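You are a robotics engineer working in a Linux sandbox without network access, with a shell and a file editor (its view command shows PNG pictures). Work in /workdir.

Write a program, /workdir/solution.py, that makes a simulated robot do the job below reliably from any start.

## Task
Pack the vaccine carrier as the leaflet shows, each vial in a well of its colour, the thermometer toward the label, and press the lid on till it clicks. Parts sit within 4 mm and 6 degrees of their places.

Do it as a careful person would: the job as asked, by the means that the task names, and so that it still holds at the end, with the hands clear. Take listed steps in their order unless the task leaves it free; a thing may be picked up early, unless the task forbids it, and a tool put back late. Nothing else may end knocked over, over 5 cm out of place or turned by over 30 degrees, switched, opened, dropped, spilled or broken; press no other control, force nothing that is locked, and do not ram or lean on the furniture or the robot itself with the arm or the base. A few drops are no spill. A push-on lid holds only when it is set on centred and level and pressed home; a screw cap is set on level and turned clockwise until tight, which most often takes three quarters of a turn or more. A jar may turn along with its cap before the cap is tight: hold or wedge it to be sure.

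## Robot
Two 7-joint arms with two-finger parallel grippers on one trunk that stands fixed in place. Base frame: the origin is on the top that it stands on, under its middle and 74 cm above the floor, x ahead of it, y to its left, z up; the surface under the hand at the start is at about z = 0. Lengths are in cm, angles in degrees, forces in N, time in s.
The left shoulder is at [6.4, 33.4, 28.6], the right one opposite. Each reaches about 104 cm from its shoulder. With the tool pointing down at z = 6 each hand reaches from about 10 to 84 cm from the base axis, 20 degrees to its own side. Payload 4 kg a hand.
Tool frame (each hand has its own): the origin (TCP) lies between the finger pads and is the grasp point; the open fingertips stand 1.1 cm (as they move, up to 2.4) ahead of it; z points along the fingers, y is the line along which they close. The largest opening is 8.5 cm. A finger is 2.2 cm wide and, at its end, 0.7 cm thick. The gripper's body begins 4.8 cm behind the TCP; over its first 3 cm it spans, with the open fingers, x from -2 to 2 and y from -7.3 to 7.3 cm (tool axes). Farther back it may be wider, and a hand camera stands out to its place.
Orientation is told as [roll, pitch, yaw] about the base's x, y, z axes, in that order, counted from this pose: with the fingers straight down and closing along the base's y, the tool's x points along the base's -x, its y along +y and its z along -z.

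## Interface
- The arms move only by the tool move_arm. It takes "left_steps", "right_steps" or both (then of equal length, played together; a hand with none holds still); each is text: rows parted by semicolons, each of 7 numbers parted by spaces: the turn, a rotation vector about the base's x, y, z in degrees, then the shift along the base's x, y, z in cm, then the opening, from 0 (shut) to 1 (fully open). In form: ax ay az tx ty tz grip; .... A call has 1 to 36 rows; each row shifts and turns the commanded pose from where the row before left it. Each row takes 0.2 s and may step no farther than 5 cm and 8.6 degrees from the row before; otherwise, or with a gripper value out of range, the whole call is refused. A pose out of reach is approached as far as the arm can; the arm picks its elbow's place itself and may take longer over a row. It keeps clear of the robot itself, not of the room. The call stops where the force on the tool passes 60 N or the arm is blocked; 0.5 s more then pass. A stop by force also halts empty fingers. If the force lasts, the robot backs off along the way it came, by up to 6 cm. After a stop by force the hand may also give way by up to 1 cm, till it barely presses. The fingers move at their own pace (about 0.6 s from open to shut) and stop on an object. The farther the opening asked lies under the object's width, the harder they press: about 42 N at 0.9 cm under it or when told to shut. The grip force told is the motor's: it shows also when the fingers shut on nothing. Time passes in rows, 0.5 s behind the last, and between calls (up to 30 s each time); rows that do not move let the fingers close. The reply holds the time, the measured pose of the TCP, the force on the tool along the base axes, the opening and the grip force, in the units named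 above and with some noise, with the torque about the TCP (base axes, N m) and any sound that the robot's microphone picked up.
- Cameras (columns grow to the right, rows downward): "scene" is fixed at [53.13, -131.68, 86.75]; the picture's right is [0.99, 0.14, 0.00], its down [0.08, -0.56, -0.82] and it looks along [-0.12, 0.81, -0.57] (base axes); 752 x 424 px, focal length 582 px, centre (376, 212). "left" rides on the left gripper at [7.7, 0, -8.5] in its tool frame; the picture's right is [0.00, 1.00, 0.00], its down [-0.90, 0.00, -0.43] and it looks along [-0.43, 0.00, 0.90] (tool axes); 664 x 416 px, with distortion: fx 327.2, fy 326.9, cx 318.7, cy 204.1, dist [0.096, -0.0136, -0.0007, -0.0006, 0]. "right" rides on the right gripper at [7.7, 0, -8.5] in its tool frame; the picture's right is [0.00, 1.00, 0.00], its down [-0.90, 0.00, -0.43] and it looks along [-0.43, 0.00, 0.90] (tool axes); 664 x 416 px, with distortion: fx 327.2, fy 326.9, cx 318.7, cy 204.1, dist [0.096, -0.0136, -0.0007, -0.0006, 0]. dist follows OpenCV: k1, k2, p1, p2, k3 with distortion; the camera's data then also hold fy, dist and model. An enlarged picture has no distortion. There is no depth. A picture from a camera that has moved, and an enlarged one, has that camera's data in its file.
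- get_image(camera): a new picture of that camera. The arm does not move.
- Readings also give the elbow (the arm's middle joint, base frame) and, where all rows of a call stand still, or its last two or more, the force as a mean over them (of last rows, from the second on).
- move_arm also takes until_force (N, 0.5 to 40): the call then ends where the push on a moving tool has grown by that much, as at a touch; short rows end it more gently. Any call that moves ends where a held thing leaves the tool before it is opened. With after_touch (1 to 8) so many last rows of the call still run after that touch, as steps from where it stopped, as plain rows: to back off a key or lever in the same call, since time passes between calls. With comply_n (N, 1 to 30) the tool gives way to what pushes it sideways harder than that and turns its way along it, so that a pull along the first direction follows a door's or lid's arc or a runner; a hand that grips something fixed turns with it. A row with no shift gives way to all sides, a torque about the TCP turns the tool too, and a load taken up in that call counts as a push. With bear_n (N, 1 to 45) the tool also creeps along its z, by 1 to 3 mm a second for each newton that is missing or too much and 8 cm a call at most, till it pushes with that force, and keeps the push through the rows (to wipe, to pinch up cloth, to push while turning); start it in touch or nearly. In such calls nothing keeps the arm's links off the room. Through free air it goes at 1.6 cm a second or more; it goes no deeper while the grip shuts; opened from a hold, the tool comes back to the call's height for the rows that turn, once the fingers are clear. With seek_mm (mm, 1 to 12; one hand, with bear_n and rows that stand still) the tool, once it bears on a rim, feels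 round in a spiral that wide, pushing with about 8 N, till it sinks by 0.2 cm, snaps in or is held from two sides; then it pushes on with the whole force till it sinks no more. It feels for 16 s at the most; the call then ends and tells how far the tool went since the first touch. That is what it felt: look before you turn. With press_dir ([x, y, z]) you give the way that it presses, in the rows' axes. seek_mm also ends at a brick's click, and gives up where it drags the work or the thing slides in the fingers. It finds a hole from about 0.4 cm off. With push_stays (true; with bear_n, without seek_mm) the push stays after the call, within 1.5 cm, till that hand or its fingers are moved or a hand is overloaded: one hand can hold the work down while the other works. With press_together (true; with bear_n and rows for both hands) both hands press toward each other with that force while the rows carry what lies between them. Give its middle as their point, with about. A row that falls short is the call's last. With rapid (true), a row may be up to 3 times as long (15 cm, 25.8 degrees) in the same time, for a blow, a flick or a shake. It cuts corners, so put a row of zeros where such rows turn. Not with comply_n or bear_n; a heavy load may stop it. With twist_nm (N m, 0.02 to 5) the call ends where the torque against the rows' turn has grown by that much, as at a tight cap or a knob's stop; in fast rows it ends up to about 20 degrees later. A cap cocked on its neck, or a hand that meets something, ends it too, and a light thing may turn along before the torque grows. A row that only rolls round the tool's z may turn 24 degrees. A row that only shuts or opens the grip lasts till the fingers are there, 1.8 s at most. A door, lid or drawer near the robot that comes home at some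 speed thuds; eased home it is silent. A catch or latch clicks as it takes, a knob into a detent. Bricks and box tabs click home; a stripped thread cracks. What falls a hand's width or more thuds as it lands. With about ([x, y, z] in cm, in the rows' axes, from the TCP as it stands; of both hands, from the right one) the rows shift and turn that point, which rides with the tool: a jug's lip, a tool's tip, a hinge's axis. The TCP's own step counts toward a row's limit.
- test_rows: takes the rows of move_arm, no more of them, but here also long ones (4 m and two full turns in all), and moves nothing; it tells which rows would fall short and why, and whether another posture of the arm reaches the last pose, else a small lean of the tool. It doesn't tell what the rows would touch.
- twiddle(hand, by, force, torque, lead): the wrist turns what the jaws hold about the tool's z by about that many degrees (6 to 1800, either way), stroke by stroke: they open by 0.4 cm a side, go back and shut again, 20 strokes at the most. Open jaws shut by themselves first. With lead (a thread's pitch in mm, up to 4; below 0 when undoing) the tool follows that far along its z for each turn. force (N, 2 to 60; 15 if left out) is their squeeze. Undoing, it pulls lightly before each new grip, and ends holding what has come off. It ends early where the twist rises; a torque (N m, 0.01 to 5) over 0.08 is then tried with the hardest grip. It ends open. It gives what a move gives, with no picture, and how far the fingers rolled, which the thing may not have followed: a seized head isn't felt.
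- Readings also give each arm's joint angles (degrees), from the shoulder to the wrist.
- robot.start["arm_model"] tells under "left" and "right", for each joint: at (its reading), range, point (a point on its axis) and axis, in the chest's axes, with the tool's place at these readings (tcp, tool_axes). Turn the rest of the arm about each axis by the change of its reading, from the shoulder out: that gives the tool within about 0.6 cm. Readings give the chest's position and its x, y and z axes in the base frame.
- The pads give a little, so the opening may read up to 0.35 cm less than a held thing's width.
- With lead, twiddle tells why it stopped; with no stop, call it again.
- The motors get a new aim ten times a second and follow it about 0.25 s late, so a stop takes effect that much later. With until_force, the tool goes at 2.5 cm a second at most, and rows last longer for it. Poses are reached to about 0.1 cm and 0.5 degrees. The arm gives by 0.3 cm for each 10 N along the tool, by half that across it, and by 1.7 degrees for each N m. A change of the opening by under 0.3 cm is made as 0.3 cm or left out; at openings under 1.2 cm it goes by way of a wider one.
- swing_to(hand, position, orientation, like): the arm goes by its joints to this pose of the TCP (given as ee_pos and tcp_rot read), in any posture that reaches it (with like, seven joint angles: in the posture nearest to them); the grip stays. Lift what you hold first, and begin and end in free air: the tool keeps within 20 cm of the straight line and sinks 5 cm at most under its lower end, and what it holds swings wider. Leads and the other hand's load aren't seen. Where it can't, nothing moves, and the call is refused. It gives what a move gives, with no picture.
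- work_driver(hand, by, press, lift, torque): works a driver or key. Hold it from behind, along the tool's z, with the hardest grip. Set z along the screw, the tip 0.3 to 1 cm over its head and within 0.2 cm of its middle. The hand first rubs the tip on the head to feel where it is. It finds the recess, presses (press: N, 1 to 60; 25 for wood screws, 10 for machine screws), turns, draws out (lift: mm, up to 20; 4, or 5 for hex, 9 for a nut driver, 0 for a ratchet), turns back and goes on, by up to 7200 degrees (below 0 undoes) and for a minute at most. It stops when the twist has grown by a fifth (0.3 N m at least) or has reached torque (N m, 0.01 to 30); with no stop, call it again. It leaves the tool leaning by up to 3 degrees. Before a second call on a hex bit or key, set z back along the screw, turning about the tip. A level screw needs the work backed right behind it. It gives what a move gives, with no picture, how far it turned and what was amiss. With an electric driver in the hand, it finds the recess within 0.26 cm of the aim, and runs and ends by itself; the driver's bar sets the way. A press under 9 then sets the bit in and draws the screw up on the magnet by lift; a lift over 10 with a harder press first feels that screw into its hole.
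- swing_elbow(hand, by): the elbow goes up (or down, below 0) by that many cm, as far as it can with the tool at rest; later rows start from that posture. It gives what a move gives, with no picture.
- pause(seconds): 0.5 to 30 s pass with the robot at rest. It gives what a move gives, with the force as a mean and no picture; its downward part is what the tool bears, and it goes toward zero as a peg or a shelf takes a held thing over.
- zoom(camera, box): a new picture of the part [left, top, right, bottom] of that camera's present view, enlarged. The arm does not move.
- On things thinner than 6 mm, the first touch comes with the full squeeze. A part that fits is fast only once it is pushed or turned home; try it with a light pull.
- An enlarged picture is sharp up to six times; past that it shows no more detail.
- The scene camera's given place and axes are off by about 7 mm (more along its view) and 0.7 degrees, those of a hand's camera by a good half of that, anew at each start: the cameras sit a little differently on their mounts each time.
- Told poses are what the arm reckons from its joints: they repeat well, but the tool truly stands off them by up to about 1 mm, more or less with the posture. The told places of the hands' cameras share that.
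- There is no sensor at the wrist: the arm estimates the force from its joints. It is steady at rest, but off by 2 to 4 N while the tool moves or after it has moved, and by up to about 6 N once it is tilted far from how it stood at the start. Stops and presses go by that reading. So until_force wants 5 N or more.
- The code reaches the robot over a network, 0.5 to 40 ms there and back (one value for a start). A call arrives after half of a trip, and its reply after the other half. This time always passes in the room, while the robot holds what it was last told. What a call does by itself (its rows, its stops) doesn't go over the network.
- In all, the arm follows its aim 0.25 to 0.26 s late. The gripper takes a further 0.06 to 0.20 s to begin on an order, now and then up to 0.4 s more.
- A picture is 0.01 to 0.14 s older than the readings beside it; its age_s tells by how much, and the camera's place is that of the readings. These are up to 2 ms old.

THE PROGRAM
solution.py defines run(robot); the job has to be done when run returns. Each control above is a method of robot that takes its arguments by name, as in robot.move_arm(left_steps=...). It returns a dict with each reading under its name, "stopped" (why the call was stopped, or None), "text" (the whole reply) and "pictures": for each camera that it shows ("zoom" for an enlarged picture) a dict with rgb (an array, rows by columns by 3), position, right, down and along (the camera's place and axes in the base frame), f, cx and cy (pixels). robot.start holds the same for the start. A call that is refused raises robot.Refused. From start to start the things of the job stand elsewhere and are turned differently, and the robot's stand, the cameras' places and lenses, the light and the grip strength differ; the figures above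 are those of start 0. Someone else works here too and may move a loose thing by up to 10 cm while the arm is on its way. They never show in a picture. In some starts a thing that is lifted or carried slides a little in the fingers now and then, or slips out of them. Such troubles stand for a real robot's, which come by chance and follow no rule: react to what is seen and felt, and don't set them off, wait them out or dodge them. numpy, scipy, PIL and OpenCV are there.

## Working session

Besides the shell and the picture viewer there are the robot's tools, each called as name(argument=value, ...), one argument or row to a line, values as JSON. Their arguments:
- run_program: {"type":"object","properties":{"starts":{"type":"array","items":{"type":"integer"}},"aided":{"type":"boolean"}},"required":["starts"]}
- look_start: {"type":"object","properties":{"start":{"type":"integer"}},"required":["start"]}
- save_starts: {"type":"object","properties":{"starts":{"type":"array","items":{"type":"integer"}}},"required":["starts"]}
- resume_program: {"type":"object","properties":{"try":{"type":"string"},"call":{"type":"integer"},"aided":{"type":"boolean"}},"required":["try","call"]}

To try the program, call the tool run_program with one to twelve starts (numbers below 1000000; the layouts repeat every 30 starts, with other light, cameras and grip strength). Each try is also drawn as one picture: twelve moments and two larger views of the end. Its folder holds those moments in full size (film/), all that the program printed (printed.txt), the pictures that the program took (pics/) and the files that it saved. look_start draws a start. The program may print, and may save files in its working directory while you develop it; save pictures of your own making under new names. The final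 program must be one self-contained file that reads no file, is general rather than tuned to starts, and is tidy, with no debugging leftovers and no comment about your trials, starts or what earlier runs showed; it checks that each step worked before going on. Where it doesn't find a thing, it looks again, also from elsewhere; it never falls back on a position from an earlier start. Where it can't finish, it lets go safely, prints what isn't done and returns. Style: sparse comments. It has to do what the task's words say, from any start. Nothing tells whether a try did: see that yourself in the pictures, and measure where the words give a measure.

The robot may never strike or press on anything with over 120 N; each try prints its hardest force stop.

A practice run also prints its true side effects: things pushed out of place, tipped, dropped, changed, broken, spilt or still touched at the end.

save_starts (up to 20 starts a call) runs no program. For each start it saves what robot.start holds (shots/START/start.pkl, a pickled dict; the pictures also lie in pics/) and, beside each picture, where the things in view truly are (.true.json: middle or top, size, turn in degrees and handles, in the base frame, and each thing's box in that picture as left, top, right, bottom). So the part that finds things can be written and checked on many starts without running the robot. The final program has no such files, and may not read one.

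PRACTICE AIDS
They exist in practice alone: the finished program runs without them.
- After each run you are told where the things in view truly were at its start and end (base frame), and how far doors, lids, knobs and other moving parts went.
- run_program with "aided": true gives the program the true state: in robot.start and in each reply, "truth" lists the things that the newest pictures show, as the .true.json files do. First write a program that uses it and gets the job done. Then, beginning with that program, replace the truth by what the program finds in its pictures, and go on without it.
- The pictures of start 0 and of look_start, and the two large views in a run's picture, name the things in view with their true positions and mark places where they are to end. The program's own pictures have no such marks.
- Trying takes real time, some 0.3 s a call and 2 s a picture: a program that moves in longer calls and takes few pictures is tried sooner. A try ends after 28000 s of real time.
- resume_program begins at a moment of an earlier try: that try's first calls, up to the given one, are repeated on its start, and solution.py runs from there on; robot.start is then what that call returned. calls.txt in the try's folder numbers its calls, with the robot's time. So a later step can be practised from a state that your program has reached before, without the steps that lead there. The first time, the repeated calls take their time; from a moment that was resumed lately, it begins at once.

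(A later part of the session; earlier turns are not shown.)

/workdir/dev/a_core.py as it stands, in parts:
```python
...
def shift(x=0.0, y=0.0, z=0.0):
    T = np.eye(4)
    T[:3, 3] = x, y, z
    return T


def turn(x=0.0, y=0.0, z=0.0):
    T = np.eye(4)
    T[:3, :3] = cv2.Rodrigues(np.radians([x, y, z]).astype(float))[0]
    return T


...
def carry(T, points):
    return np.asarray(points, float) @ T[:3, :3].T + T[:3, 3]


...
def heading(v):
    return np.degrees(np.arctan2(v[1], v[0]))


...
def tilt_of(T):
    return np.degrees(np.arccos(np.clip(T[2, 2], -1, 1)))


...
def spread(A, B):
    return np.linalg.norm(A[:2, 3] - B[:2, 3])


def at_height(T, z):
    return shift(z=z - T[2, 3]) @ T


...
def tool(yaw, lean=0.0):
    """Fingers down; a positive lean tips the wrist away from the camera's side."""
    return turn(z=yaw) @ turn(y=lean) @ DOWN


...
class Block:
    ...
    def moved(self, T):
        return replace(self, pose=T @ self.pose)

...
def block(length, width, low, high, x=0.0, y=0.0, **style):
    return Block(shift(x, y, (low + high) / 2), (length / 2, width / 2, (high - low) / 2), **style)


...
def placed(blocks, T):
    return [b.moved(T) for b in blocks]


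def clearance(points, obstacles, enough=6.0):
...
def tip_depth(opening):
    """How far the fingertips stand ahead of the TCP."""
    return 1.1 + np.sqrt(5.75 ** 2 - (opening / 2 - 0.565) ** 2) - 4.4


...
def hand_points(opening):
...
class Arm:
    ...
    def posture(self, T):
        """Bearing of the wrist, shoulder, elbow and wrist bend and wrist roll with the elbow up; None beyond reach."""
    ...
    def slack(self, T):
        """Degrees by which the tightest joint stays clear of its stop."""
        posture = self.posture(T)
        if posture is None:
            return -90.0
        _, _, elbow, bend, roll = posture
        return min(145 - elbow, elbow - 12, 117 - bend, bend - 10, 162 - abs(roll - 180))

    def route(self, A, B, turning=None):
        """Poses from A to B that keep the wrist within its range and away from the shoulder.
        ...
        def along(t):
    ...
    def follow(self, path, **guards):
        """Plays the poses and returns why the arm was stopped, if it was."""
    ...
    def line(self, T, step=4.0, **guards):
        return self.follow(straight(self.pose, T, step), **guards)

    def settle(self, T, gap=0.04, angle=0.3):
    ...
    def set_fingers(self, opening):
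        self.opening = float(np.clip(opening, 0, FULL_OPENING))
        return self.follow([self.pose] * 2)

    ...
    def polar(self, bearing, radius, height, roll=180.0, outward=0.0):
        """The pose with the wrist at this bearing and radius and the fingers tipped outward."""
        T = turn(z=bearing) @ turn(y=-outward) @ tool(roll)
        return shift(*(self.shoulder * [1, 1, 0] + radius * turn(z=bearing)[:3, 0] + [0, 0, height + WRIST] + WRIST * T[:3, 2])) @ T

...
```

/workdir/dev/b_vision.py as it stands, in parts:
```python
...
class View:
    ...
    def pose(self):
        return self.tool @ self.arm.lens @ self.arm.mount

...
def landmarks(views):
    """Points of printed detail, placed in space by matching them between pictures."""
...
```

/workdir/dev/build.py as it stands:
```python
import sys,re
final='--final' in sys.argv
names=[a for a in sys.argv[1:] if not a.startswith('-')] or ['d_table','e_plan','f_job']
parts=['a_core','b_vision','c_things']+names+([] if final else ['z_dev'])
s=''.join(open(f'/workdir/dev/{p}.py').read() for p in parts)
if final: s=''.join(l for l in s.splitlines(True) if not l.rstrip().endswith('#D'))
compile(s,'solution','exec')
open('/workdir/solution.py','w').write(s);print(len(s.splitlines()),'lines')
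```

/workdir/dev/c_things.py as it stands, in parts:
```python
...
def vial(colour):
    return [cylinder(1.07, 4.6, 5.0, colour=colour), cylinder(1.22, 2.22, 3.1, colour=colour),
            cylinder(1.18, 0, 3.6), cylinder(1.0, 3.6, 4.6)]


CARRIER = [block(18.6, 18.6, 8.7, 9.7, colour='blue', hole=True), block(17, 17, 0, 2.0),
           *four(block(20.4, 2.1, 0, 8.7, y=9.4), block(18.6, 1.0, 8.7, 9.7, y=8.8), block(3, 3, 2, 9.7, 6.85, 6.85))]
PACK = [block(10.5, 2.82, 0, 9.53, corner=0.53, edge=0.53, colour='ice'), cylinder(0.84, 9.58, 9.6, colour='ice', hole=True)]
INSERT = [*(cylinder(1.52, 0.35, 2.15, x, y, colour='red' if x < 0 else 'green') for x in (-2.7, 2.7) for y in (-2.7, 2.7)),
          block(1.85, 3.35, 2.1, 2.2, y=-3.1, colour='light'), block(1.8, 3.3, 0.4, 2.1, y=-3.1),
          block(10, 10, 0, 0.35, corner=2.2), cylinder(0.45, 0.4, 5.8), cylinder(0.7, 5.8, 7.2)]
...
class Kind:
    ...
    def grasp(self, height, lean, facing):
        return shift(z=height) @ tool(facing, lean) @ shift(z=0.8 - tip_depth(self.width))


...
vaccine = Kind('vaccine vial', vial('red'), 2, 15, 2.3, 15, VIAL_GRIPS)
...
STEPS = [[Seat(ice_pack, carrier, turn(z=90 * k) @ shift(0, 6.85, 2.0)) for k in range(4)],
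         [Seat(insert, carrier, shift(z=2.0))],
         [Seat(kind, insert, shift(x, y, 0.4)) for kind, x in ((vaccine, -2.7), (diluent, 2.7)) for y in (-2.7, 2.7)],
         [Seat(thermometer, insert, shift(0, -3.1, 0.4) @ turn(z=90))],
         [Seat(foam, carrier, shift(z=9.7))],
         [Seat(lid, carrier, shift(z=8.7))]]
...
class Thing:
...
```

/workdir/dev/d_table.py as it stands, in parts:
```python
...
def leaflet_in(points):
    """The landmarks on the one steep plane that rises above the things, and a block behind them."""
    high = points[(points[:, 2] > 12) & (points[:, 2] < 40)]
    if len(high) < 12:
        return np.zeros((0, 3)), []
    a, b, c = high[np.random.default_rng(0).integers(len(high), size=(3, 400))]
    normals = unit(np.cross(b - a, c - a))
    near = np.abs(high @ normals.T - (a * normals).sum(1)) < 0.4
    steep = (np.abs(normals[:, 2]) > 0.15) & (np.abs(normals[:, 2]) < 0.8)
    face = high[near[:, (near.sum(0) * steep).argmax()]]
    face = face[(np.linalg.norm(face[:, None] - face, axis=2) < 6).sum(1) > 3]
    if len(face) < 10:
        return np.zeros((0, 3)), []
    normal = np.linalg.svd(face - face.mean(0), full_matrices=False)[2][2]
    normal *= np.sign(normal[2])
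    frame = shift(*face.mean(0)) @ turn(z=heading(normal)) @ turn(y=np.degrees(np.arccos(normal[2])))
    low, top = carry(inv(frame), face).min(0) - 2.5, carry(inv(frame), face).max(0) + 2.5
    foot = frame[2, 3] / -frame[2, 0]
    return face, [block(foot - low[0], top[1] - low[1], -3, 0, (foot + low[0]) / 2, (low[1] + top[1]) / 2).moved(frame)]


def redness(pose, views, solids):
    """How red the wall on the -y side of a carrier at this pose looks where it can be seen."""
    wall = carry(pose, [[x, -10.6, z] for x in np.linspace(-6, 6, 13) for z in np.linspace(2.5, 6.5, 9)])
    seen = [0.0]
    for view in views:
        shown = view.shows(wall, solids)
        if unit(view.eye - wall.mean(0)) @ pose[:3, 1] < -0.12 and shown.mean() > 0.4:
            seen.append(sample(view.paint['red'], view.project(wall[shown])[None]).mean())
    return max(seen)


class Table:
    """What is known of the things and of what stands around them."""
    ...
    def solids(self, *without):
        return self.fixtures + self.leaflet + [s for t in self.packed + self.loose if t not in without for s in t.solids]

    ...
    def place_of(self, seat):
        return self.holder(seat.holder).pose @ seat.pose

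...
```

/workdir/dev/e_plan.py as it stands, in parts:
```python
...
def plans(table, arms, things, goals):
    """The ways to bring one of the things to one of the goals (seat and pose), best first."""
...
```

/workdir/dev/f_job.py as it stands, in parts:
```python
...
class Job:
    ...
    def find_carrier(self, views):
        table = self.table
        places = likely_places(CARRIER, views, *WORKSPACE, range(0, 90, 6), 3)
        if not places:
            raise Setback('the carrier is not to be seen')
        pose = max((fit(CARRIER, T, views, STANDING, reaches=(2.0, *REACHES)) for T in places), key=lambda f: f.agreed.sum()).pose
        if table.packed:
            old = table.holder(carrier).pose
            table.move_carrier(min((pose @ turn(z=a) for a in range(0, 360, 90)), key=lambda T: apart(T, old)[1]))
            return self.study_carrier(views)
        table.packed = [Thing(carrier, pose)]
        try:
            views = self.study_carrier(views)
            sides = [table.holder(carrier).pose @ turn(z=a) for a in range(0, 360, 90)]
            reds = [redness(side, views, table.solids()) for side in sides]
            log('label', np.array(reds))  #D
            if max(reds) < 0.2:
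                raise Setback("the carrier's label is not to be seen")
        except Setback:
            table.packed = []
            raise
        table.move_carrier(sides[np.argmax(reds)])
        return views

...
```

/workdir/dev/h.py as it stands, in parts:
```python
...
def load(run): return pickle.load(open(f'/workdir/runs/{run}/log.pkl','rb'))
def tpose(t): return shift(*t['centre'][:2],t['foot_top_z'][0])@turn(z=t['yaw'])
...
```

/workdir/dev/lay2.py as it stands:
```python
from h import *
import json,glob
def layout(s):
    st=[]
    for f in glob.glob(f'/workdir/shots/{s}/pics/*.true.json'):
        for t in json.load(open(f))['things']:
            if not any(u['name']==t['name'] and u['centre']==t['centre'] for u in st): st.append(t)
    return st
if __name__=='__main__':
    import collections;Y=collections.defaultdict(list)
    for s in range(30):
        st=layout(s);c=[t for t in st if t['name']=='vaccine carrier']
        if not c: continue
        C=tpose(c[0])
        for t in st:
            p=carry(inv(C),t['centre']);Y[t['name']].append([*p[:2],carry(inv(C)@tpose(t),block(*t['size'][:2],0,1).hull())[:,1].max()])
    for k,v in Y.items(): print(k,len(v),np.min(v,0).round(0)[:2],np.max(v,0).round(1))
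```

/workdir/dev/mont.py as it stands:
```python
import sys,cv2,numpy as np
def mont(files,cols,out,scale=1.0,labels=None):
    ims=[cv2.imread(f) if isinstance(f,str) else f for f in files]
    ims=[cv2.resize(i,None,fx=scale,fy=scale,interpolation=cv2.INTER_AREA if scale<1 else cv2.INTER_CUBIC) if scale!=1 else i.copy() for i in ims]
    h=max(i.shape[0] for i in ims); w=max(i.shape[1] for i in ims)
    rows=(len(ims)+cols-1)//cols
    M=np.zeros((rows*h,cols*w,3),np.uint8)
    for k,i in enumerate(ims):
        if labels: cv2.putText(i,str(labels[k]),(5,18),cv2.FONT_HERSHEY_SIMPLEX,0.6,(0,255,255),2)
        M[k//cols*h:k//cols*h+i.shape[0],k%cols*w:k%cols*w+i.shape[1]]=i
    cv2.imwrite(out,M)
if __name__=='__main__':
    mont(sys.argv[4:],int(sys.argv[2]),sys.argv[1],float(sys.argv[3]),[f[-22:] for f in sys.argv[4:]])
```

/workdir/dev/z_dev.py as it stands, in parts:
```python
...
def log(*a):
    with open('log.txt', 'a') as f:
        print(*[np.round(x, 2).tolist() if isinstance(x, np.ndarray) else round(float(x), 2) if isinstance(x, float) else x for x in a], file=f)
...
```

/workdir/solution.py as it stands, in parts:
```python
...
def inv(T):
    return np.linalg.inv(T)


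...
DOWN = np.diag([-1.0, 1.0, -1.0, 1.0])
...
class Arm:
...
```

```bash
cd /workdir/dev; python3 - <<'EOF'
s=open('d_table.py').read()
a=s.index("    low, top = carry(inv(frame), face)");b=s.index("def redness")
s=s[:a]+'''    up, along, _ = carry(inv(frame), face).T
    head, foot = up.min() - 2.5, frame[2, 3] / -frame[2, 0]
    # The end nearer to the robot is the one that is seen well.
    middle = along.min() + 20.5 if frame[:2, 1] @ frame[:2, 3] > 0 else along.max() - 20.5
    return face, [block(foot - head, 46, -3, 0, (foot + head) / 2, middle).moved(frame)]


'''+s[b:]
open('d_table.py','w').write(s)
s=open('f_job.py').read()
s=s.replace("if max(reds) < 0.2:","if max(reds) < 0.06:")
open('f_job.py','w').write(s)
EOF
cat > t9.py <<'EOF'
from lay2 import *
import sys,time
KN={'ice pack':ice_pack,'vial insert':insert,'vaccine vial':vaccine,'diluent vial':diluent,'thermometer':thermometer,'foam pad':foam,'carrier lid':lid}
def world(s):
    st=layout(s);S=pickle.load(open(f'/workdir/shots/{s}/start.pkl','rb'));R=types.SimpleNamespace(start=S);arms=[Arm(R,'right'),Arm(R,'left')];tb=Table(arms)
    C=tpose([t for t in st if t['name']=='vaccine carrier'][0]);tb.packed=[Thing(carrier,C)]
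    tb.loose=[Thing(KN[t['name']],tpose(t)) for t in st if t['name'] in KN]
    lf=[tpose(t) for t in st if t['name']=='leaflet'];lf=lf[0] if lf else C@shift(30,29)@turn(z=-6)
    F=lf@shift(y=-9.6)@turn(x=-28);tb.leaflet=[block(46,3,0,32,y=1.5).moved(F)]
    tb.landmarks=np.vstack([tb.landmarks,carry(F,[[-20,0,29],[10,0,29]]),*(t.pose[:3,3] for t in tb.loose)]);tb.fence=ConvexHull(tb.landmarks[:,:2]).equations
    return tb,arms,C
if __name__=='__main__':
  for s in (map(int,sys.argv[1:]) if sys.argv[1:] else range(30)):
    tb,arms,C=world(s);out=[];t0=time.time();wall=99;at={a:a.polar(0,36,36) for a in arms}
    for step in STEPS:
        seats=list(step)
        while seats:
            things=[t for t in tb.loose if t.kind in {x.kind for x in seats}]
            if not things: break
            W=plans(tb,arms,things,[(x,tb.place_of(x)) for x in seats])
            if not W: out.append(f'NONE {things[0].kind.name} {things[0].pose[:2,3]}');break
            p=W[0];k=p.thing.kind;a=p.arm;arms.sort(key=lambda x:x is not a);P,Q=p.thing.pose@p.grasp,p.goal@p.grasp
            room=clearance(carry(P,hand_points(k.width+1.6)),tb.solids(p.thing));sl=min(a.slack(P),a.slack(Q));lean=round(tilt_of(p.grasp@DOWN))
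            pts=hand_points(k.width+1.6);w1=way(tb,a,at[a],at_height(P,24),pts,tb.solids());tb.loose.remove(p.thing)
            pts2=np.vstack([pts,carry(inv(p.grasp),k.skin)]);w2=way(tb,a,at_height(P,24),at_height(Q,24),pts2,tb.solids());at[a]=at_height(Q,24)
            tr=min([clearance(carry(T,pts),tb.solids()) for T in w1]+[clearance(carry(T,pts2),tb.solids()) for T in w2]);ws=min(a.slack(T) for T in w1+w2)
            wall=min(wall,44-max([carry(inv(C)@T,pts)[:,1].max() for T in w1]+[carry(inv(C)@T,pts2)[:,1].max() for T in w2]))
            if a.side=='left' or room<1 or sl<6 or tr<1.5 or ws<0 or (k.period==15 and lean<25): out.append(f"{k.name[:4]}:{a.side[0]} l{lean} r{room:.1f} s{sl:.0f} t{tr:.1f} w{ws:.0f}")
            seats.remove(p.seat);p.thing.pose=p.goal;tb.packed.append(p.thing)
    print(s,f'{time.time()-t0:.0f}s wall {wall:.1f} |',' | '.join(out),flush=True)
EOF
python3 t9.py
```

```text
0 11s wall -8.3 | dilu:r l27 r3.8 s5 t6.0 w18 | vacc:r l27 r3.5 s4 t6.0 w18 | vacc:l l27 r1.1 s8 t6.0 w20 | NONE diluent vial [ 13.7 -27.5] | ther:l l12 r3.1 s10 t4.5 w25 | foam:l l22 r1.5 s32 t1.5 w24 | lid:l l0 r6.0 s32 t2.0 w39
1 9s wall -8.5 | vacc:r l27 r1.8 s4 t6.0 w16 | dilu:r l27 r2.0 s5 t6.0 w16 | vacc:l l27 r2.4 s29 t6.0 w20 | ther:l l0 r2.0 s20 t4.7 w25
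2 11s wall -8.3 | vacc:r l27 r2.3 s4 t6.0 w16 | dilu:r l27 r2.8 s5 t6.0 w16 | dilu:l l27 r1.8 s23 t6.0 w26 | NONE vaccine vial [24.2 17. ] | ther:l l12 r2.6 s18 t4.5 w28
3 11s wall -2.2 | dilu:r l27 r1.4 s5 t4.3 w14 | NONE vaccine vial [ 4.2 22.2] | foam:l l12 r3.7 s40 t4.3 w20 | lid:l l0 r4.1 s30 t2.0 w36
4 10s wall 9.1 | dilu:r l27 r2.5 s5 t6.0 w18 | vacc:r l27 r3.1 s3 t6.0 w16 | NONE vaccine vial [25.5 17.5]
5 10s wall 4.9 | dilu:r l27 r3.7 s6 t6.0 w20 | vacc:r l27 r0.7 s8 t6.0 w17 | dilu:r l27 r0.8 s5 t6.0 w12 | NONE vaccine vial [ 26.4 -26. ]
6 10s wall -2.5 | vial:l l0 r3.7 s38 t3.8 w35 | dilu:l l27 r2.6 s5 t6.0 w22 | vacc:l l27 r1.5 s10 t6.0 w20 | dilu:l l27 r3.9 s4 t6.0 w27
7 8s wall 9.3 | vacc:r l27 r2.6 s4 t6.0 w19 | dilu:r l27 r2.4 s5 t2.9 w18 | NONE vaccine vial [53.2 -3.3]
8 14s wall -8.5 | NONE ice pack [54.9 -0.3] | vacc:r l14 r2.8 s13 t6.0 w28 | dilu:l l27 r2.6 s29 t6.0 w25 | vacc:r l27 r1.5 s3 t5.4 w18
9 11s wall -8.2 | dilu:r l27 r3.4 s6 t4.5 w19 | vacc:r l27 r2.4 s5 t6.0 w16 | vacc:l l27 r2.9 s16 t6.0 w20 | NONE diluent vial [ 22.8 -30.4] | ther:l l12 r1.9 s5 t4.5 w22
10 8s wall -12.4 | ice :r l12 r6.0 s3 t2.0 w17 | vial:l l0 r4.3 s31 t4.4 w35 | vacc:l l27 r2.8 s16 t6.0 w20 | NONE vaccine vial [ 42.8 -16.9] | ther:l l12 r3.5 s14 t4.5 w25
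11 9s wall -7.7 | dilu:r l27 r2.1 s5 t6.0 w18 | vacc:r l27 r1.5 s4 t6.0 w18 | dilu:l l27 r1.3 s11 t5.4 w24 | ther:l l12 r5.0 s21 t4.5 w33
12 11s wall -7.3 | dilu:r l27 r3.2 s5 t5.1 w18 | vacc:r l27 r4.7 s4 t4.7 w17 | vacc:l l27 r1.3 s29 t6.0 w19 | dilu:l l27 r2.0 s14 t3.5 w24 | ther:l l0 r3.9 s19 t4.7 w36
13 11s wall -7.3 | ice :r l0 r5.3 s5 t2.1 w20 | dilu:r l27 r3.7 s5 t3.7 w18 | vacc:r l27 r2.5 s4 t5.9 w17 | dilu:l l27 r2.7 s20 t6.0 w36 | vacc:l l27 r3.2 s18 t6.0 w20 | ther:l l0 r2.3 s20 t4.7 w30
14 11s wall -3.7 | dilu:r l27 r3.2 s4 t3.8 w14 | vacc:l l27 r2.4 s5 t6.0 w21 | dilu:l l27 r3.1 s27 t1.3 w25 | ther:l l12 r6.0 s7 t4.5 w17 | foam:l l12 r2.6 s39 t6.0 w17 | lid:l l0 r6.0 s31 t2.0 w45
15 9s wall 7.5 | dilu:r l27 r4.3 s4 t2.5 w17 | dilu:r l27 r3.9 s4 t6.0 w14 | NONE vaccine vial [20.5 13.4]
16 10s wall -5.6 | vacc:r l27 r4.1 s4 t6.0 w19 | dilu:r l27 r2.3 s5 t6.0 w18 | vacc:l l27 r2.6 s16 t6.0 w20 | dilu:l l27 r2.9 s10 t6.0 w24 | ther:l l0 r3.9 s22 t4.7 w37
17 10s wall -4.0 | dilu:r l27 r2.6 s3 t5.0 w16 | vacc:l l27 r0.0 s3 t6.0 w17 | ther:l l12 r5.9 s8 t4.5 w17 | foam:l l12 r2.5 s42 t2.5 w26 | lid:l l0 r6.0 s31 t2.0 w40
18 9s wall 4.7 | vacc:l l27 r2.1 s22 t5.7 w23 | dilu:l l27 r4.1 s15 t4.7 w32 | ther:l l0 r6.0 s20 t4.7 w37 | foam:l l22 r5.2 s30 t2.7 w25 | lid:l l0 r6.0 s44 t2.0 w28
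19 9s wall -3.2 | ice :r l22 r0.3 s18 t1.9 w28 | dilu:l l27 r0.5 s30 t1.1 w36 | NONE vaccine vial [24.  17.1] | ther:l l12 r5.3 s9 t4.5 w25
20 8s wall 7.9 | dilu:r l27 r3.0 s6 t3.7 w18 | vacc:r l27 r2.5 s5 t3.8 w19 | NONE vaccine vial [ 21.2 -28.9]
21 8s wall 6.2 | ice :r l0 r6.0 s4 t2.1 w12 | vacc:l l27 r2.4 s28 t4.8 w28 | dilu:l l27 r0.7 s36 t6.0 w29 | ther:l l0 r6.0 s18 t4.7 w33 | foam:l l12 r1.9 s36 t2.8 w33 | lid:l l0 r6.0 s39 t1.1 w21
22 10s wall -2.6 | dilu:l l27 r2.4 s9 t3.4 w30 | vacc:l l27 r1.1 s22 t1.9 w23 | NONE vaccine vial [58.5 10.9] | ther:l l12 r4.2 s12 t4.5 w21 | foam:l l12 r2.8 s37 t6.0 w15 | lid:l l0 r6.0 s22 t2.0 w37
23 11s wall -3.8 | dilu:r l27 r2.4 s5 t2.8 w14 | vacc:l l27 r1.2 s20 t6.0 w26 | ther:l l0 r5.9 s12 t4.7 w28 | foam:l l22 r5.7 s33 t6.0 w11 | lid:l l0 r5.7 s35 t1.3 w45
24 13s wall -8.1 | NONE ice pack [57.5  4.3] | vacc:r l14 r2.7 s15 t6.0 w29 | dilu:l l27 r2.8 s14 t6.0 w25 | NONE vaccine vial [ 13.1 -24. ] | ther:l l0 r1.5 s21 t4.7 w32 | foam:l l22 r1.6 s36 t6.0 w16 | lid:l l0 r6.0 s27 t2.0 w39
25 11s wall -8.4 | vacc:r l27 r3.3 s4 t4.9 w19 | dilu:r l27 r2.7 s5 t6.0 w16 | dilu:l l27 r3.0 s32 t6.0 w31 | vacc:l l27 r2.0 s15 t6.0 w20 | ther:l l12 r2.0 s18 t4.5 w26
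26 11s wall -2.6 | dilu:r l27 r2.9 s4 t6.0 w17 | vacc:l l27 r0.1 s23 t6.0 w19 | ther:l l0 r5.1 s20 t4.7 w29
27 9s wall 6.0 | dilu:l l27 r2.7 s25 t6.0 w29 | vacc:l l27 r2.2 s26 t6.0 w20 | ther:l l0 r6.0 s35 t4.7 w28
28 11s wall -8.4 | dilu:r l27 r2.4 s5 t6.0 w18 | vacc:r l27 r1.4 s4 t6.0 w16 | dilu:l l27 r1.8 s30 t6.0 w26 | vacc:l l27 r1.4 s10 t4.1 w19 | ther:l l12 r5.3 s11 t4.5 w24
29 10s wall 10.6 | dilu:r l27 r0.4 s5 t6.0 w20 | NONE vaccine vial [11.6 15.7]
```

```bash
cd /workdir/dev; sed -i "s/at={a:a.polar(0,36,36) for a in arms}/at={a:a.polar(-55 if a.side=='left' else -10,36,36) for a in arms}/" t9.py; cat > t10.py <<'EOF'
from t9 import *
S=list(CARRIER)+[b for k in range(4) for b in placed(PACK,turn(z=90*k)@shift(0,6.85,2))]+placed(INSERT,shift(z=2))+[b for x,y in((-2.7,2.7),(2.7,-2.7),(-2.7,-2.7)) for b in placed(vial('red'),shift(x,y,2.4))]
leans=(0,5,8,11,14,17,20,24,27)
print('lean',leans)
for h in(3.7,4.2,4.5,4.7,4.9,5.1):
    print(h,[round(float(clearance(carry(shift(2.7,2.7,2.4)@vaccine.grasp(h,l,225),hand_points(2.3 if h<4.3 else 2.1)),S)),2) for l in leans],[round(float(clearance(carry(shift(2.7,2.7,2.4)@vaccine.grasp(h,-l,45),hand_points(2.3 if h<4.3 else 2.1)),S)),2) for l in leans[4:]])
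for s in(0,3,10,19,18,27):
    tb,arms,C=world(s);a=arms[0]
    for x,y in((2.7,2.7),(-2.7,2.7),(-2.7,-2.7),(2.7,-2.7)):
        f=heading([x,y])+180;print(s,x,y,[[round(min(a.slack(T),a.slack(at_height(T,24)))) for l in(10,14,20,26) for T in [C@shift(x,y,2.4)@vaccine.grasp(4,sg*l,f+(sg<0)*180)]] for sg in(1,-1)],np.round(a.posture(C@shift(x,y,2.4)@vaccine.grasp(4,26,f))))
EOF
python3 t10.py; cat t_exp1.py; cat ../runs/011_start4/printed.txt | cut -c1-150 | head -40
```

```text
lean (0, 5, 8, 11, 14, 17, 20, 24, 27)
3.7 [-1.11, -0.88, -0.73, -0.58, -0.44, -0.29, -0.14, 0.02, 0.21] [-0.44, -0.29, -0.24, -0.83, -0.84]
4.2 [-1.11, -0.88, -0.73, -0.58, -0.44, -0.29, -0.14, 0.06, 0.21] [-0.44, -0.29, -0.18, -0.56, -0.68]
4.5 [-0.84, -0.74, -0.66, -0.51, -0.37, -0.22, -0.07, 0.13, 0.27] [-0.37, -0.22, -0.07, -0.26, -0.68]
4.7 [-0.71, -0.54, -0.5, -0.46, -0.37, -0.22, -0.07, 0.13, 0.27] [-0.37, -0.22, -0.07, -0.06, -0.68]
4.9 [-0.71, -0.49, -0.36, -0.26, -0.24, -0.22, -0.07, 0.13, 0.27] [-0.24, -0.22, -0.07, 0.04, -0.49]
5.1 [-0.54, -0.44, -0.36, -0.23, -0.09, -0.02, -0.02, 0.13, 0.27] [-0.09, -0.02, -0.02, 0.04, -0.29]
0 2.7 2.7 [[5, 1, 1, -4], [5, 1, 1, -4]] [ 46.  24. 149.  22.  14.]
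0 -2.7 2.7 [[10, 9, 6, 4], [10, 9, 6, 4]] [ 11.  26. 141.  27. 331.]
0 -2.7 -2.7 [[4, 1, -2, -4], [15, 18, 23, 28]] [ 23.  34. 117.  53. 346.]
0 2.7 -2.7 [[14, 16, 11, 6], [14, 16, 19, 23]] [ 46.  32. 122.  47.  24.]
3 2.7 2.7 [[11, 8, 7, 7], [11, 8, 7, 7]] [ 55.  27. 138.  21.  36.]
3 -2.7 2.7 [[13, 10, 10, 9], [13, 10, 10, 9]] [ 25.  28. 136.  24. 321.]
3 -2.7 -2.7 [[13, 9, 5, 2], [23, 26, 31, 35]] [ 32.  37. 110.  57. 340.]
3 2.7 -2.7 [[19, 14, 9, 6], [23, 26, 30, 34]] [ 52.  37. 111.  55.  24.]
10 2.7 2.7 [[0, -2, -7, -16], [0, -2, -7, -12]] [ 47.  24. 157.  27. 358.]
10 -2.7 2.7 [[3, 1, -1, -3], [3, 1, -1, -3]] [  4.  25. 148.  27. 343.]
10 -2.7 -2.7 [[1, -2, -5, -7], [7, 10, 15, 20]] [ 20.  31. 125.  48. 349.]
10 2.7 -2.7 [[6, 8, 8, 2], [6, 8, 11, 14]] [ 46.  29. 131.  42.  20.]
19 2.7 2.7 [[10, 6, 4, 6], [10, 6, 4, 6]] [ 45.  27. 139.  19.  33.]
19 -2.7 2.7 [[15, 13, 14, 13], [15, 13, 14, 13]] [ 16.  29. 132.  27. 317.]
19 -2.7 -2.7 [[7, 4, 1, -1], [25, 28, 33, 32]] [ 25.  38. 107.  59. 343.]
19 2.7 -2.7 [[24, 20, 14, 10], [24, 26, 30, 33]] [ 45.  36. 112.  53.  28.]
18 2.7 2.7 [[13, 13, 13, 13], [13, 13, 13, 13]] [ 58.  29. 132.  35.  33.]
18 -2.7 2.7 [[3, -4, -3, -16], [-9, -8, -5, -6]] [ 34.  24. 151.  21. 358.]
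18 -2.7 -2.7 [[14, 14, 16, 13], [14, 14, 16, 17]] [ 20.  30. 128.  40. 329.]
18 2.7 -2.7 [[-13, -14, -14, -15], [17, 20, 26, 31]] [ 40.  36. 114.  56.   3.]
27 2.7 2.7 [[14, 14, 12, 11], [14, 14, 12, 11]] [ 45.  28. 134.  31.  37.]
27 -2.7 2.7 [[5, 0, -1, -6], [5, 0, -1, -2]] [ 16.  25. 147.  19. 348.]
27 -2.7 -2.7 [[17, 19, 18, 12], [17, 19, 21, 24]] [ 10.  33. 121.  46. 330.]
27 2.7 -2.7 [[-4, -6, -8, -9], [19, 23, 28, 33]] [ 30.  36. 112.  57.   9.]

def run(robot):
    robot.start.setdefault('arm_model',{s:{'point':[[0,0,0],[6.4,y,0.05]]} for s,y in(('left',33.4),('right',-33.4))})
    a=Arm(robot,'right');C=shift(31.5,-18,0)@turn(z=-45)
    a.set_fingers(2.4)
    def G(wx,wy,z,lean,dy=0):
        # hand leans toward the carrier's middle
        yaw=heading(C[:3,:3]@[-wx,-wy,0])+(0 if lean>=0 else 180)+dy
        return shift(*carry(C,[wx,wy,z]))@tool(yaw,lean)@shift(z=.8-tip_depth(2.4))
    for wx,wy,lean,dy in[(2.7,-2.7,l,0) for l in(10,15,20,25,30,35,40)]+[(2.7,-2.7,25,15),(2.7,-2.7,0,90),(2.7,-2.7,0,0),(2.7,-2.7,0,45)]+[(-2.7,-2.7,l,0) for l in(-20,-25,-30,-35)]+[(-2.7,-2.7,l,0) for l in(25,)]:
        T=G(wx,wy,15,lean,dy)
        if a.slack(T)<2: print(lean,dy,'no',a.slack(T));continue
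        st=a.follow(a.route(a.pose,T))
        if st: print(lean,dy,st[:40]);continue
        a.line(G(wx,wy,10.5,lean,dy));a.settle(G(wx,wy,10.5,lean,dy))
        B=G(wx,wy,5.4,lean,dy)
        st=a.line(B,step=.2,until_force=5)
        print(wx,wy,lean,dy,'grip point z %.2f'%(5.4+a.pose[2,3]-B[2,3]),(a.pose-B)[:2,3].round(2),a.force,bool(st),round(a.slack(B)))
        a.line(T)
2.7 -2.7 10 0 grip point z 7.66 [ 0.01 -0.01] [-0.7 -0.3  0.5] True 13
2.7 -2.7 15 0 grip point z 7.51 [0.02 0.  ] [-2.4 -0.2  0.1] True 15
2.7 -2.7 20 0 grip point z 7.33 [ 0.06 -0.02] [-1.2 -2.1  1.8] True 10
2.7 -2.7 25 0 grip point z 5.35 [ 0.   -0.01] [-2.6 -0.9  3.3] True 5
2.7 -2.7 30 0 grip point z 5.40 [-0.08 -0.05] [-0.2  0.5  3.2] True 2
2.7 -2.7 35 0 grip point z 6.41 [0.01 0.07] [0.6 0.3 2.5] True 0
2.7 -2.7 40 0 grip point z 7.24 [0.01 0.04] [1.7 0.5 3.4] True -2
2.7 -2.7 25 15 grip point z 7.72 [ 0.05 -0.01] [ 1.4 -0.5  2.2] True 8
2.7 -2.7 0 90 grip point z 8.61 [-0.04  0.07] [-0.7  0.7  0. ] True 8
2.7 -2.7 0 0 grip point z 8.03 [ 0.03 -0.05] [-1.8  0.   1.5] True 8
2.7 -2.7 0 45 grip point z 8.26 [ 0.02 -0.  ] [-1.5 -0.8  0.3] True 8
-2.7 -2.7 -20 0 grip point z 7.24 [0.02 0.06] [-0.6 -2.1  1.1] True 22
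-2.7 -2.7 -25 0 grip point z 6.10 [ 0.01 -0.02] [-1.3 -1.7  2.5] True 26
-2.7 -2.7 -30 0 grip point z 6.87 [ 0.05 -0.02] [ 0.6 -2.3  3. ] True 30
-2.7 -2.7 -35 0 grip point z 7.07 [ 0.   -0.02] [ 1.7 -1.2  2.5] True 34
25 0 no -1.0916736077884934
```

```bash
cd /workdir/dev; cat > t10.py <<'EOF'
from t9 import *
S=pickle.load(open('/workdir/shots/0/start.pkl','rb'));print(S['arm_model']['right']['range'])
for s,xy in((8,(54.9,-.3)),(24,(57.5,4.3)),(19,(59.5,4))):
    tb,arms,C=world(s);t=min(tb.loose,key=lambda t:np.linalg.norm(t.pose[:2,3]-xy));print(s,t.kind.name,t.pose[:3,3],heading(t.pose[:3,0]))
    for g in t.kind.grips:
        print(g[1],[(f,[round(min(a.slack(T),a.slack(at_height(T,24)))) for a in arms],np.round(arms[0].posture(T) or 0).tolist(),round(float(clearance(carry(T,hand_points(4.4)),tb.solids(t))),1)) for f in(0,180) for T in[t.pose@t.kind.grasp(*g,f)]])
EOF
python3 t10.py
cat > t_exp3.py <<'EOF'

def run(robot):
    robot.start.setdefault('arm_model',{s:{'point':[[0,0,0],[6.4,y,0.05]]} for s,y in(('left',33.4),('right',-33.4))})
    robot.start['pictures']=robot.get_image(camera='right')['pictures']
    a=Arm(robot,'right');P=shift(25.5,17.5,0)
    a.opening=4
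    a.follow(a.route(a.pose,shift(25.5,17.5,24)@tool(250)))
    def tr():
        return min([t for t in robot.get_image(camera='right')['truth'] if 'vial' in t['name']],key=lambda t:spread(tpose(t),a.pose))
    tpose=lambda t:shift(*t['centre'][:2])
    P=tpose(tr())
    for tips in(4.5,4.1,3.8,3.5,3.2,2.9):
        T=P@shift(z=tips)@tool(250)@shift(z=-tip_depth(2.2))
        a.line(T,step=1);a.settle(T);a.set_fingers(0);w=a.width
        a.line(shift(z=3)@T);t=tr();log(tips,w,a.width,t['centre'],t['tilt']);a.line(T,step=.5);a.set_fingers(4)
EOF
python3 build.py t_exp3
```

```text
[[-175.0, 175.0], [-126.0, 126.0], [-175.0, 175.0], [2.0, 145.0], [-175.0, 175.0], [-117.0, 117.0], [-175.0, 175.0]]
8 ice pack [54.9 -0.3  0. ] 66.0
0 [(0, [14, 36], [34.0, 48.0, 72.0, 60.0, 32.0], -1.4), (180, [37, 36], [34.0, 48.0, 72.0, 60.0, 212.0], -1.4)]
12 [(0, [9, 39], [37.0, 56.0, 55.0, 79.0, 27.0], -1.5), (180, [33, 31], [30.0, 42.0, 86.0, 43.0, 223.0], -1.5)]
-12 [(0, [21, 31], [30.0, 42.0, 86.0, 43.0, 43.0], -1.5), (180, [18, 39], [37.0, 56.0, 55.0, 79.0, 207.0], -1.5)]
22 [(0, [-4, 39], [39.0, 65.0, 37.0, 97.0, 26.0], -0.9), (180, [21, 26], [26.0, 39.0, 97.0, 31.0, 242.0], -1.2)]
-22 [(0, [21, 26], [26.0, 39.0, 97.0, 31.0, 62.0], -1.2), (180, [-4, 39], [39.0, 65.0, 37.0, 97.0, 206.0], -0.9)]
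24 ice pack [57.5  4.3  0. ] 39.0
0 [(0, [-15, 37], [36.0, 55.0, 56.0, 69.0, 3.0], -0.7), (180, [28, 37], [36.0, 55.0, 56.0, 69.0, 183.0], -0.7)]
12 [(0, [-90, 28], [37.0, 69.0, 25.0, 97.0, 2.0], 1.1), (180, [36, 43], [36.0, 47.0, 76.0, 46.0, 184.0], -0.9)]
-12 [(0, [-15, 43], [36.0, 47.0, 76.0, 46.0, 4.0], -0.9), (180, [-90, 28], [37.0, 69.0, 25.0, 97.0, 182.0], 1.1)]
22 [(0, [-90, 19], 0, 1.3), (180, [17, 43], [36.0, 42.0, 89.0, 27.0, 186.0], -0.9)]
-22 [(0, [-14, 43], [36.0, 42.0, 89.0, 27.0, 6.0], -0.9), (180, [-90, 19], 0, 1.7)]
19 ice pack [59.9  3.8  0. ] 18.0
0 [(0, [-2, 29], [34.0, 58.0, 49.0, 73.0, 344.0], -0.3), (180, [19, 33], [34.0, 58.0, 49.0, 73.0, 164.0], -1.0)]
12 [(0, [-90, 15], [33.0, 77.0, 8.0, 106.0, 344.0], -0.8), (180, [40, 41], [36.0, 49.0, 70.0, 50.0, 159.0], -0.2)]
-12 [(0, [1, 37], [36.0, 49.0, 70.0, 50.0, 339.0], 0.4), (180, [-90, 15], [33.0, 77.0, 8.0, 106.0, 164.0], -1.3)]
22 [(0, [-90, -90], 0, -1.2), (180, [22, 32], [38.0, 44.0, 84.0, 32.0, 149.0], 0.3)]
-22 [(0, [7, 32], [38.0, 44.0, 84.0, 32.0, 329.0], 0.8), (180, [-90, -90], 0, -1.2)]
735 lines
```

resume_program(
  try="010_start4",
  call=152,
  aided=true,
)

```text
start 4: the program ran to its end; ended at 225 s after 57 calls; force stops 0; side effects: none; picture: runs/016_start4/film.png
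truly, at the start (base frame, cm): ice pack middle [49.9, -23.5, 5.2], turned 43.0 degrees; ice pack middle [54.0, -27.9, 5.2], turned 43.0 degrees; ice pack middle [58.0, -32.4, 5.2], turned 43.0 degrees; ice pack middle [70.1, -45.5, 4.8], turned 61.0 degrees; vial insert middle [15.3, -6.2, 3.6], turned -18.0 degrees; vaccine vial middle [25.4, 4.0, 2.5], turned 175.0 degrees; vaccine vial middle [25.5, 17.5, 2.5], turned -64.0 degrees; diluent vial middle [17.5, 14.3, 2.5], turned -137.0 degrees; diluent vial middle [11.9, 15.9, 2.5], turned 50.0 degrees; thermometer middle [10.5, 5.3, 3.4], turned 34.0 degrees; foam pad middle [42.0, -38.0, 1.7], turned -140.0 degrees; carrier lid middle [43.5, 8.9, 4.6], turned -44.0 degrees; vaccine carrier middle [31.5, -18.0, 4.9], turned -45.0 degrees; ice pack rack middle [56.0, -30.1, 1.3], turned -47.0 degrees
truly, at the end (base frame, cm): ice pack middle [36.2, -13.2, 6.8], turned -45.0 degrees; ice pack middle [26.7, -13.1, 6.8], turned -135.0 degrees; ice pack middle [26.6, -22.8, 6.8], turned 135.0 degrees; ice pack middle [36.3, -22.8, 6.8], turned -135.0 degrees; vial insert middle [31.4, -17.9, 5.6], turned -45.0 degrees; vaccine vial middle [25.4, 4.0, 2.5], turned 175.0 degrees; vaccine vial middle [25.6, 17.6, 2.5], turned -66.0 degrees; diluent vial middle [17.5, 14.3, 2.5], turned -137.0 degrees; diluent vial middle [11.9, 15.9, 2.5], turned 50.0 degrees; thermometer middle [10.5, 5.3, 3.4], turned 34.0 degrees; foam pad middle [42.0, -38.0, 1.7], turned -140.0 degrees; carrier lid middle [43.5, 8.9, 4.6], turned -44.0 degrees; vaccine carrier middle [31.5, -18.0, 4.9], turned -45.0 degrees
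```

```bash
cd /workdir/dev; grep -v '#' ../runs/016_start4/log.txt; cat > t10.py <<'EOF'
from t9 import *
for s,xy in((8,(54.9,-.3)),(24,(57.5,4.3)),(19,(59.5,4))):
    tb,arms,C=world(s);t=min(tb.loose,key=lambda t:np.linalg.norm(t.pose[:2,3]-xy));T=t.pose@t.kind.grasp(8.75,0,180);P=carry(T,hand_points(4.4))
    print(s,[(x['centre'],x['yaw'],x['size']) for x in layout(s) if x['name']=='leaflet'],'leaflet',clearance(P,tb.leaflet),'others',clearance(P,[b for b in tb.solids(t) if b not in tb.leaflet]),carry(inv(C),t.pose[:3,3]).round())
EOF
python3 t10.py; python3 -c "
from mont import *
import cv2
mont([cv2.imread(f'/workdir/shots/{s}/pics/000_{c}.png') for s in(8,24) for c in('scene','left')],2,'m1.png',.8)"
```

```text
4.5 2.16 2.16 [25.5, 17.6, 5.6] 1
4.1 2.16 2.16 [25.6, 17.4, 5.6] 2
3.8 2.12 2.12 [25.5, 17.6, 5.5] 1
3.5 2.12 2.12 [25.5, 17.6, 5.5] 2
3.2 2.12 2.12 [25.5, 17.5, 5.4] 1
2.9 2.39 2.39 [25.5, 17.7, 5.5] 1
8 [] leaflet -1.371294902198188 others 4.769427486865274 [ 4. 29.  0.]
24 [([72.9, -20.4, 13.3], -50.0, [42.0, 19.3, 26.5])] leaflet -0.6639004587769797 others 5.017610938214215 [ 3. 34.  0.]
19 [([78.6, -16.1, 13.3], -52.0, [42.0, 19.3, 26.5])] leaflet -1.0389028810882013 others 3.1517145946670593 [ 5. 31.  0.]
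```

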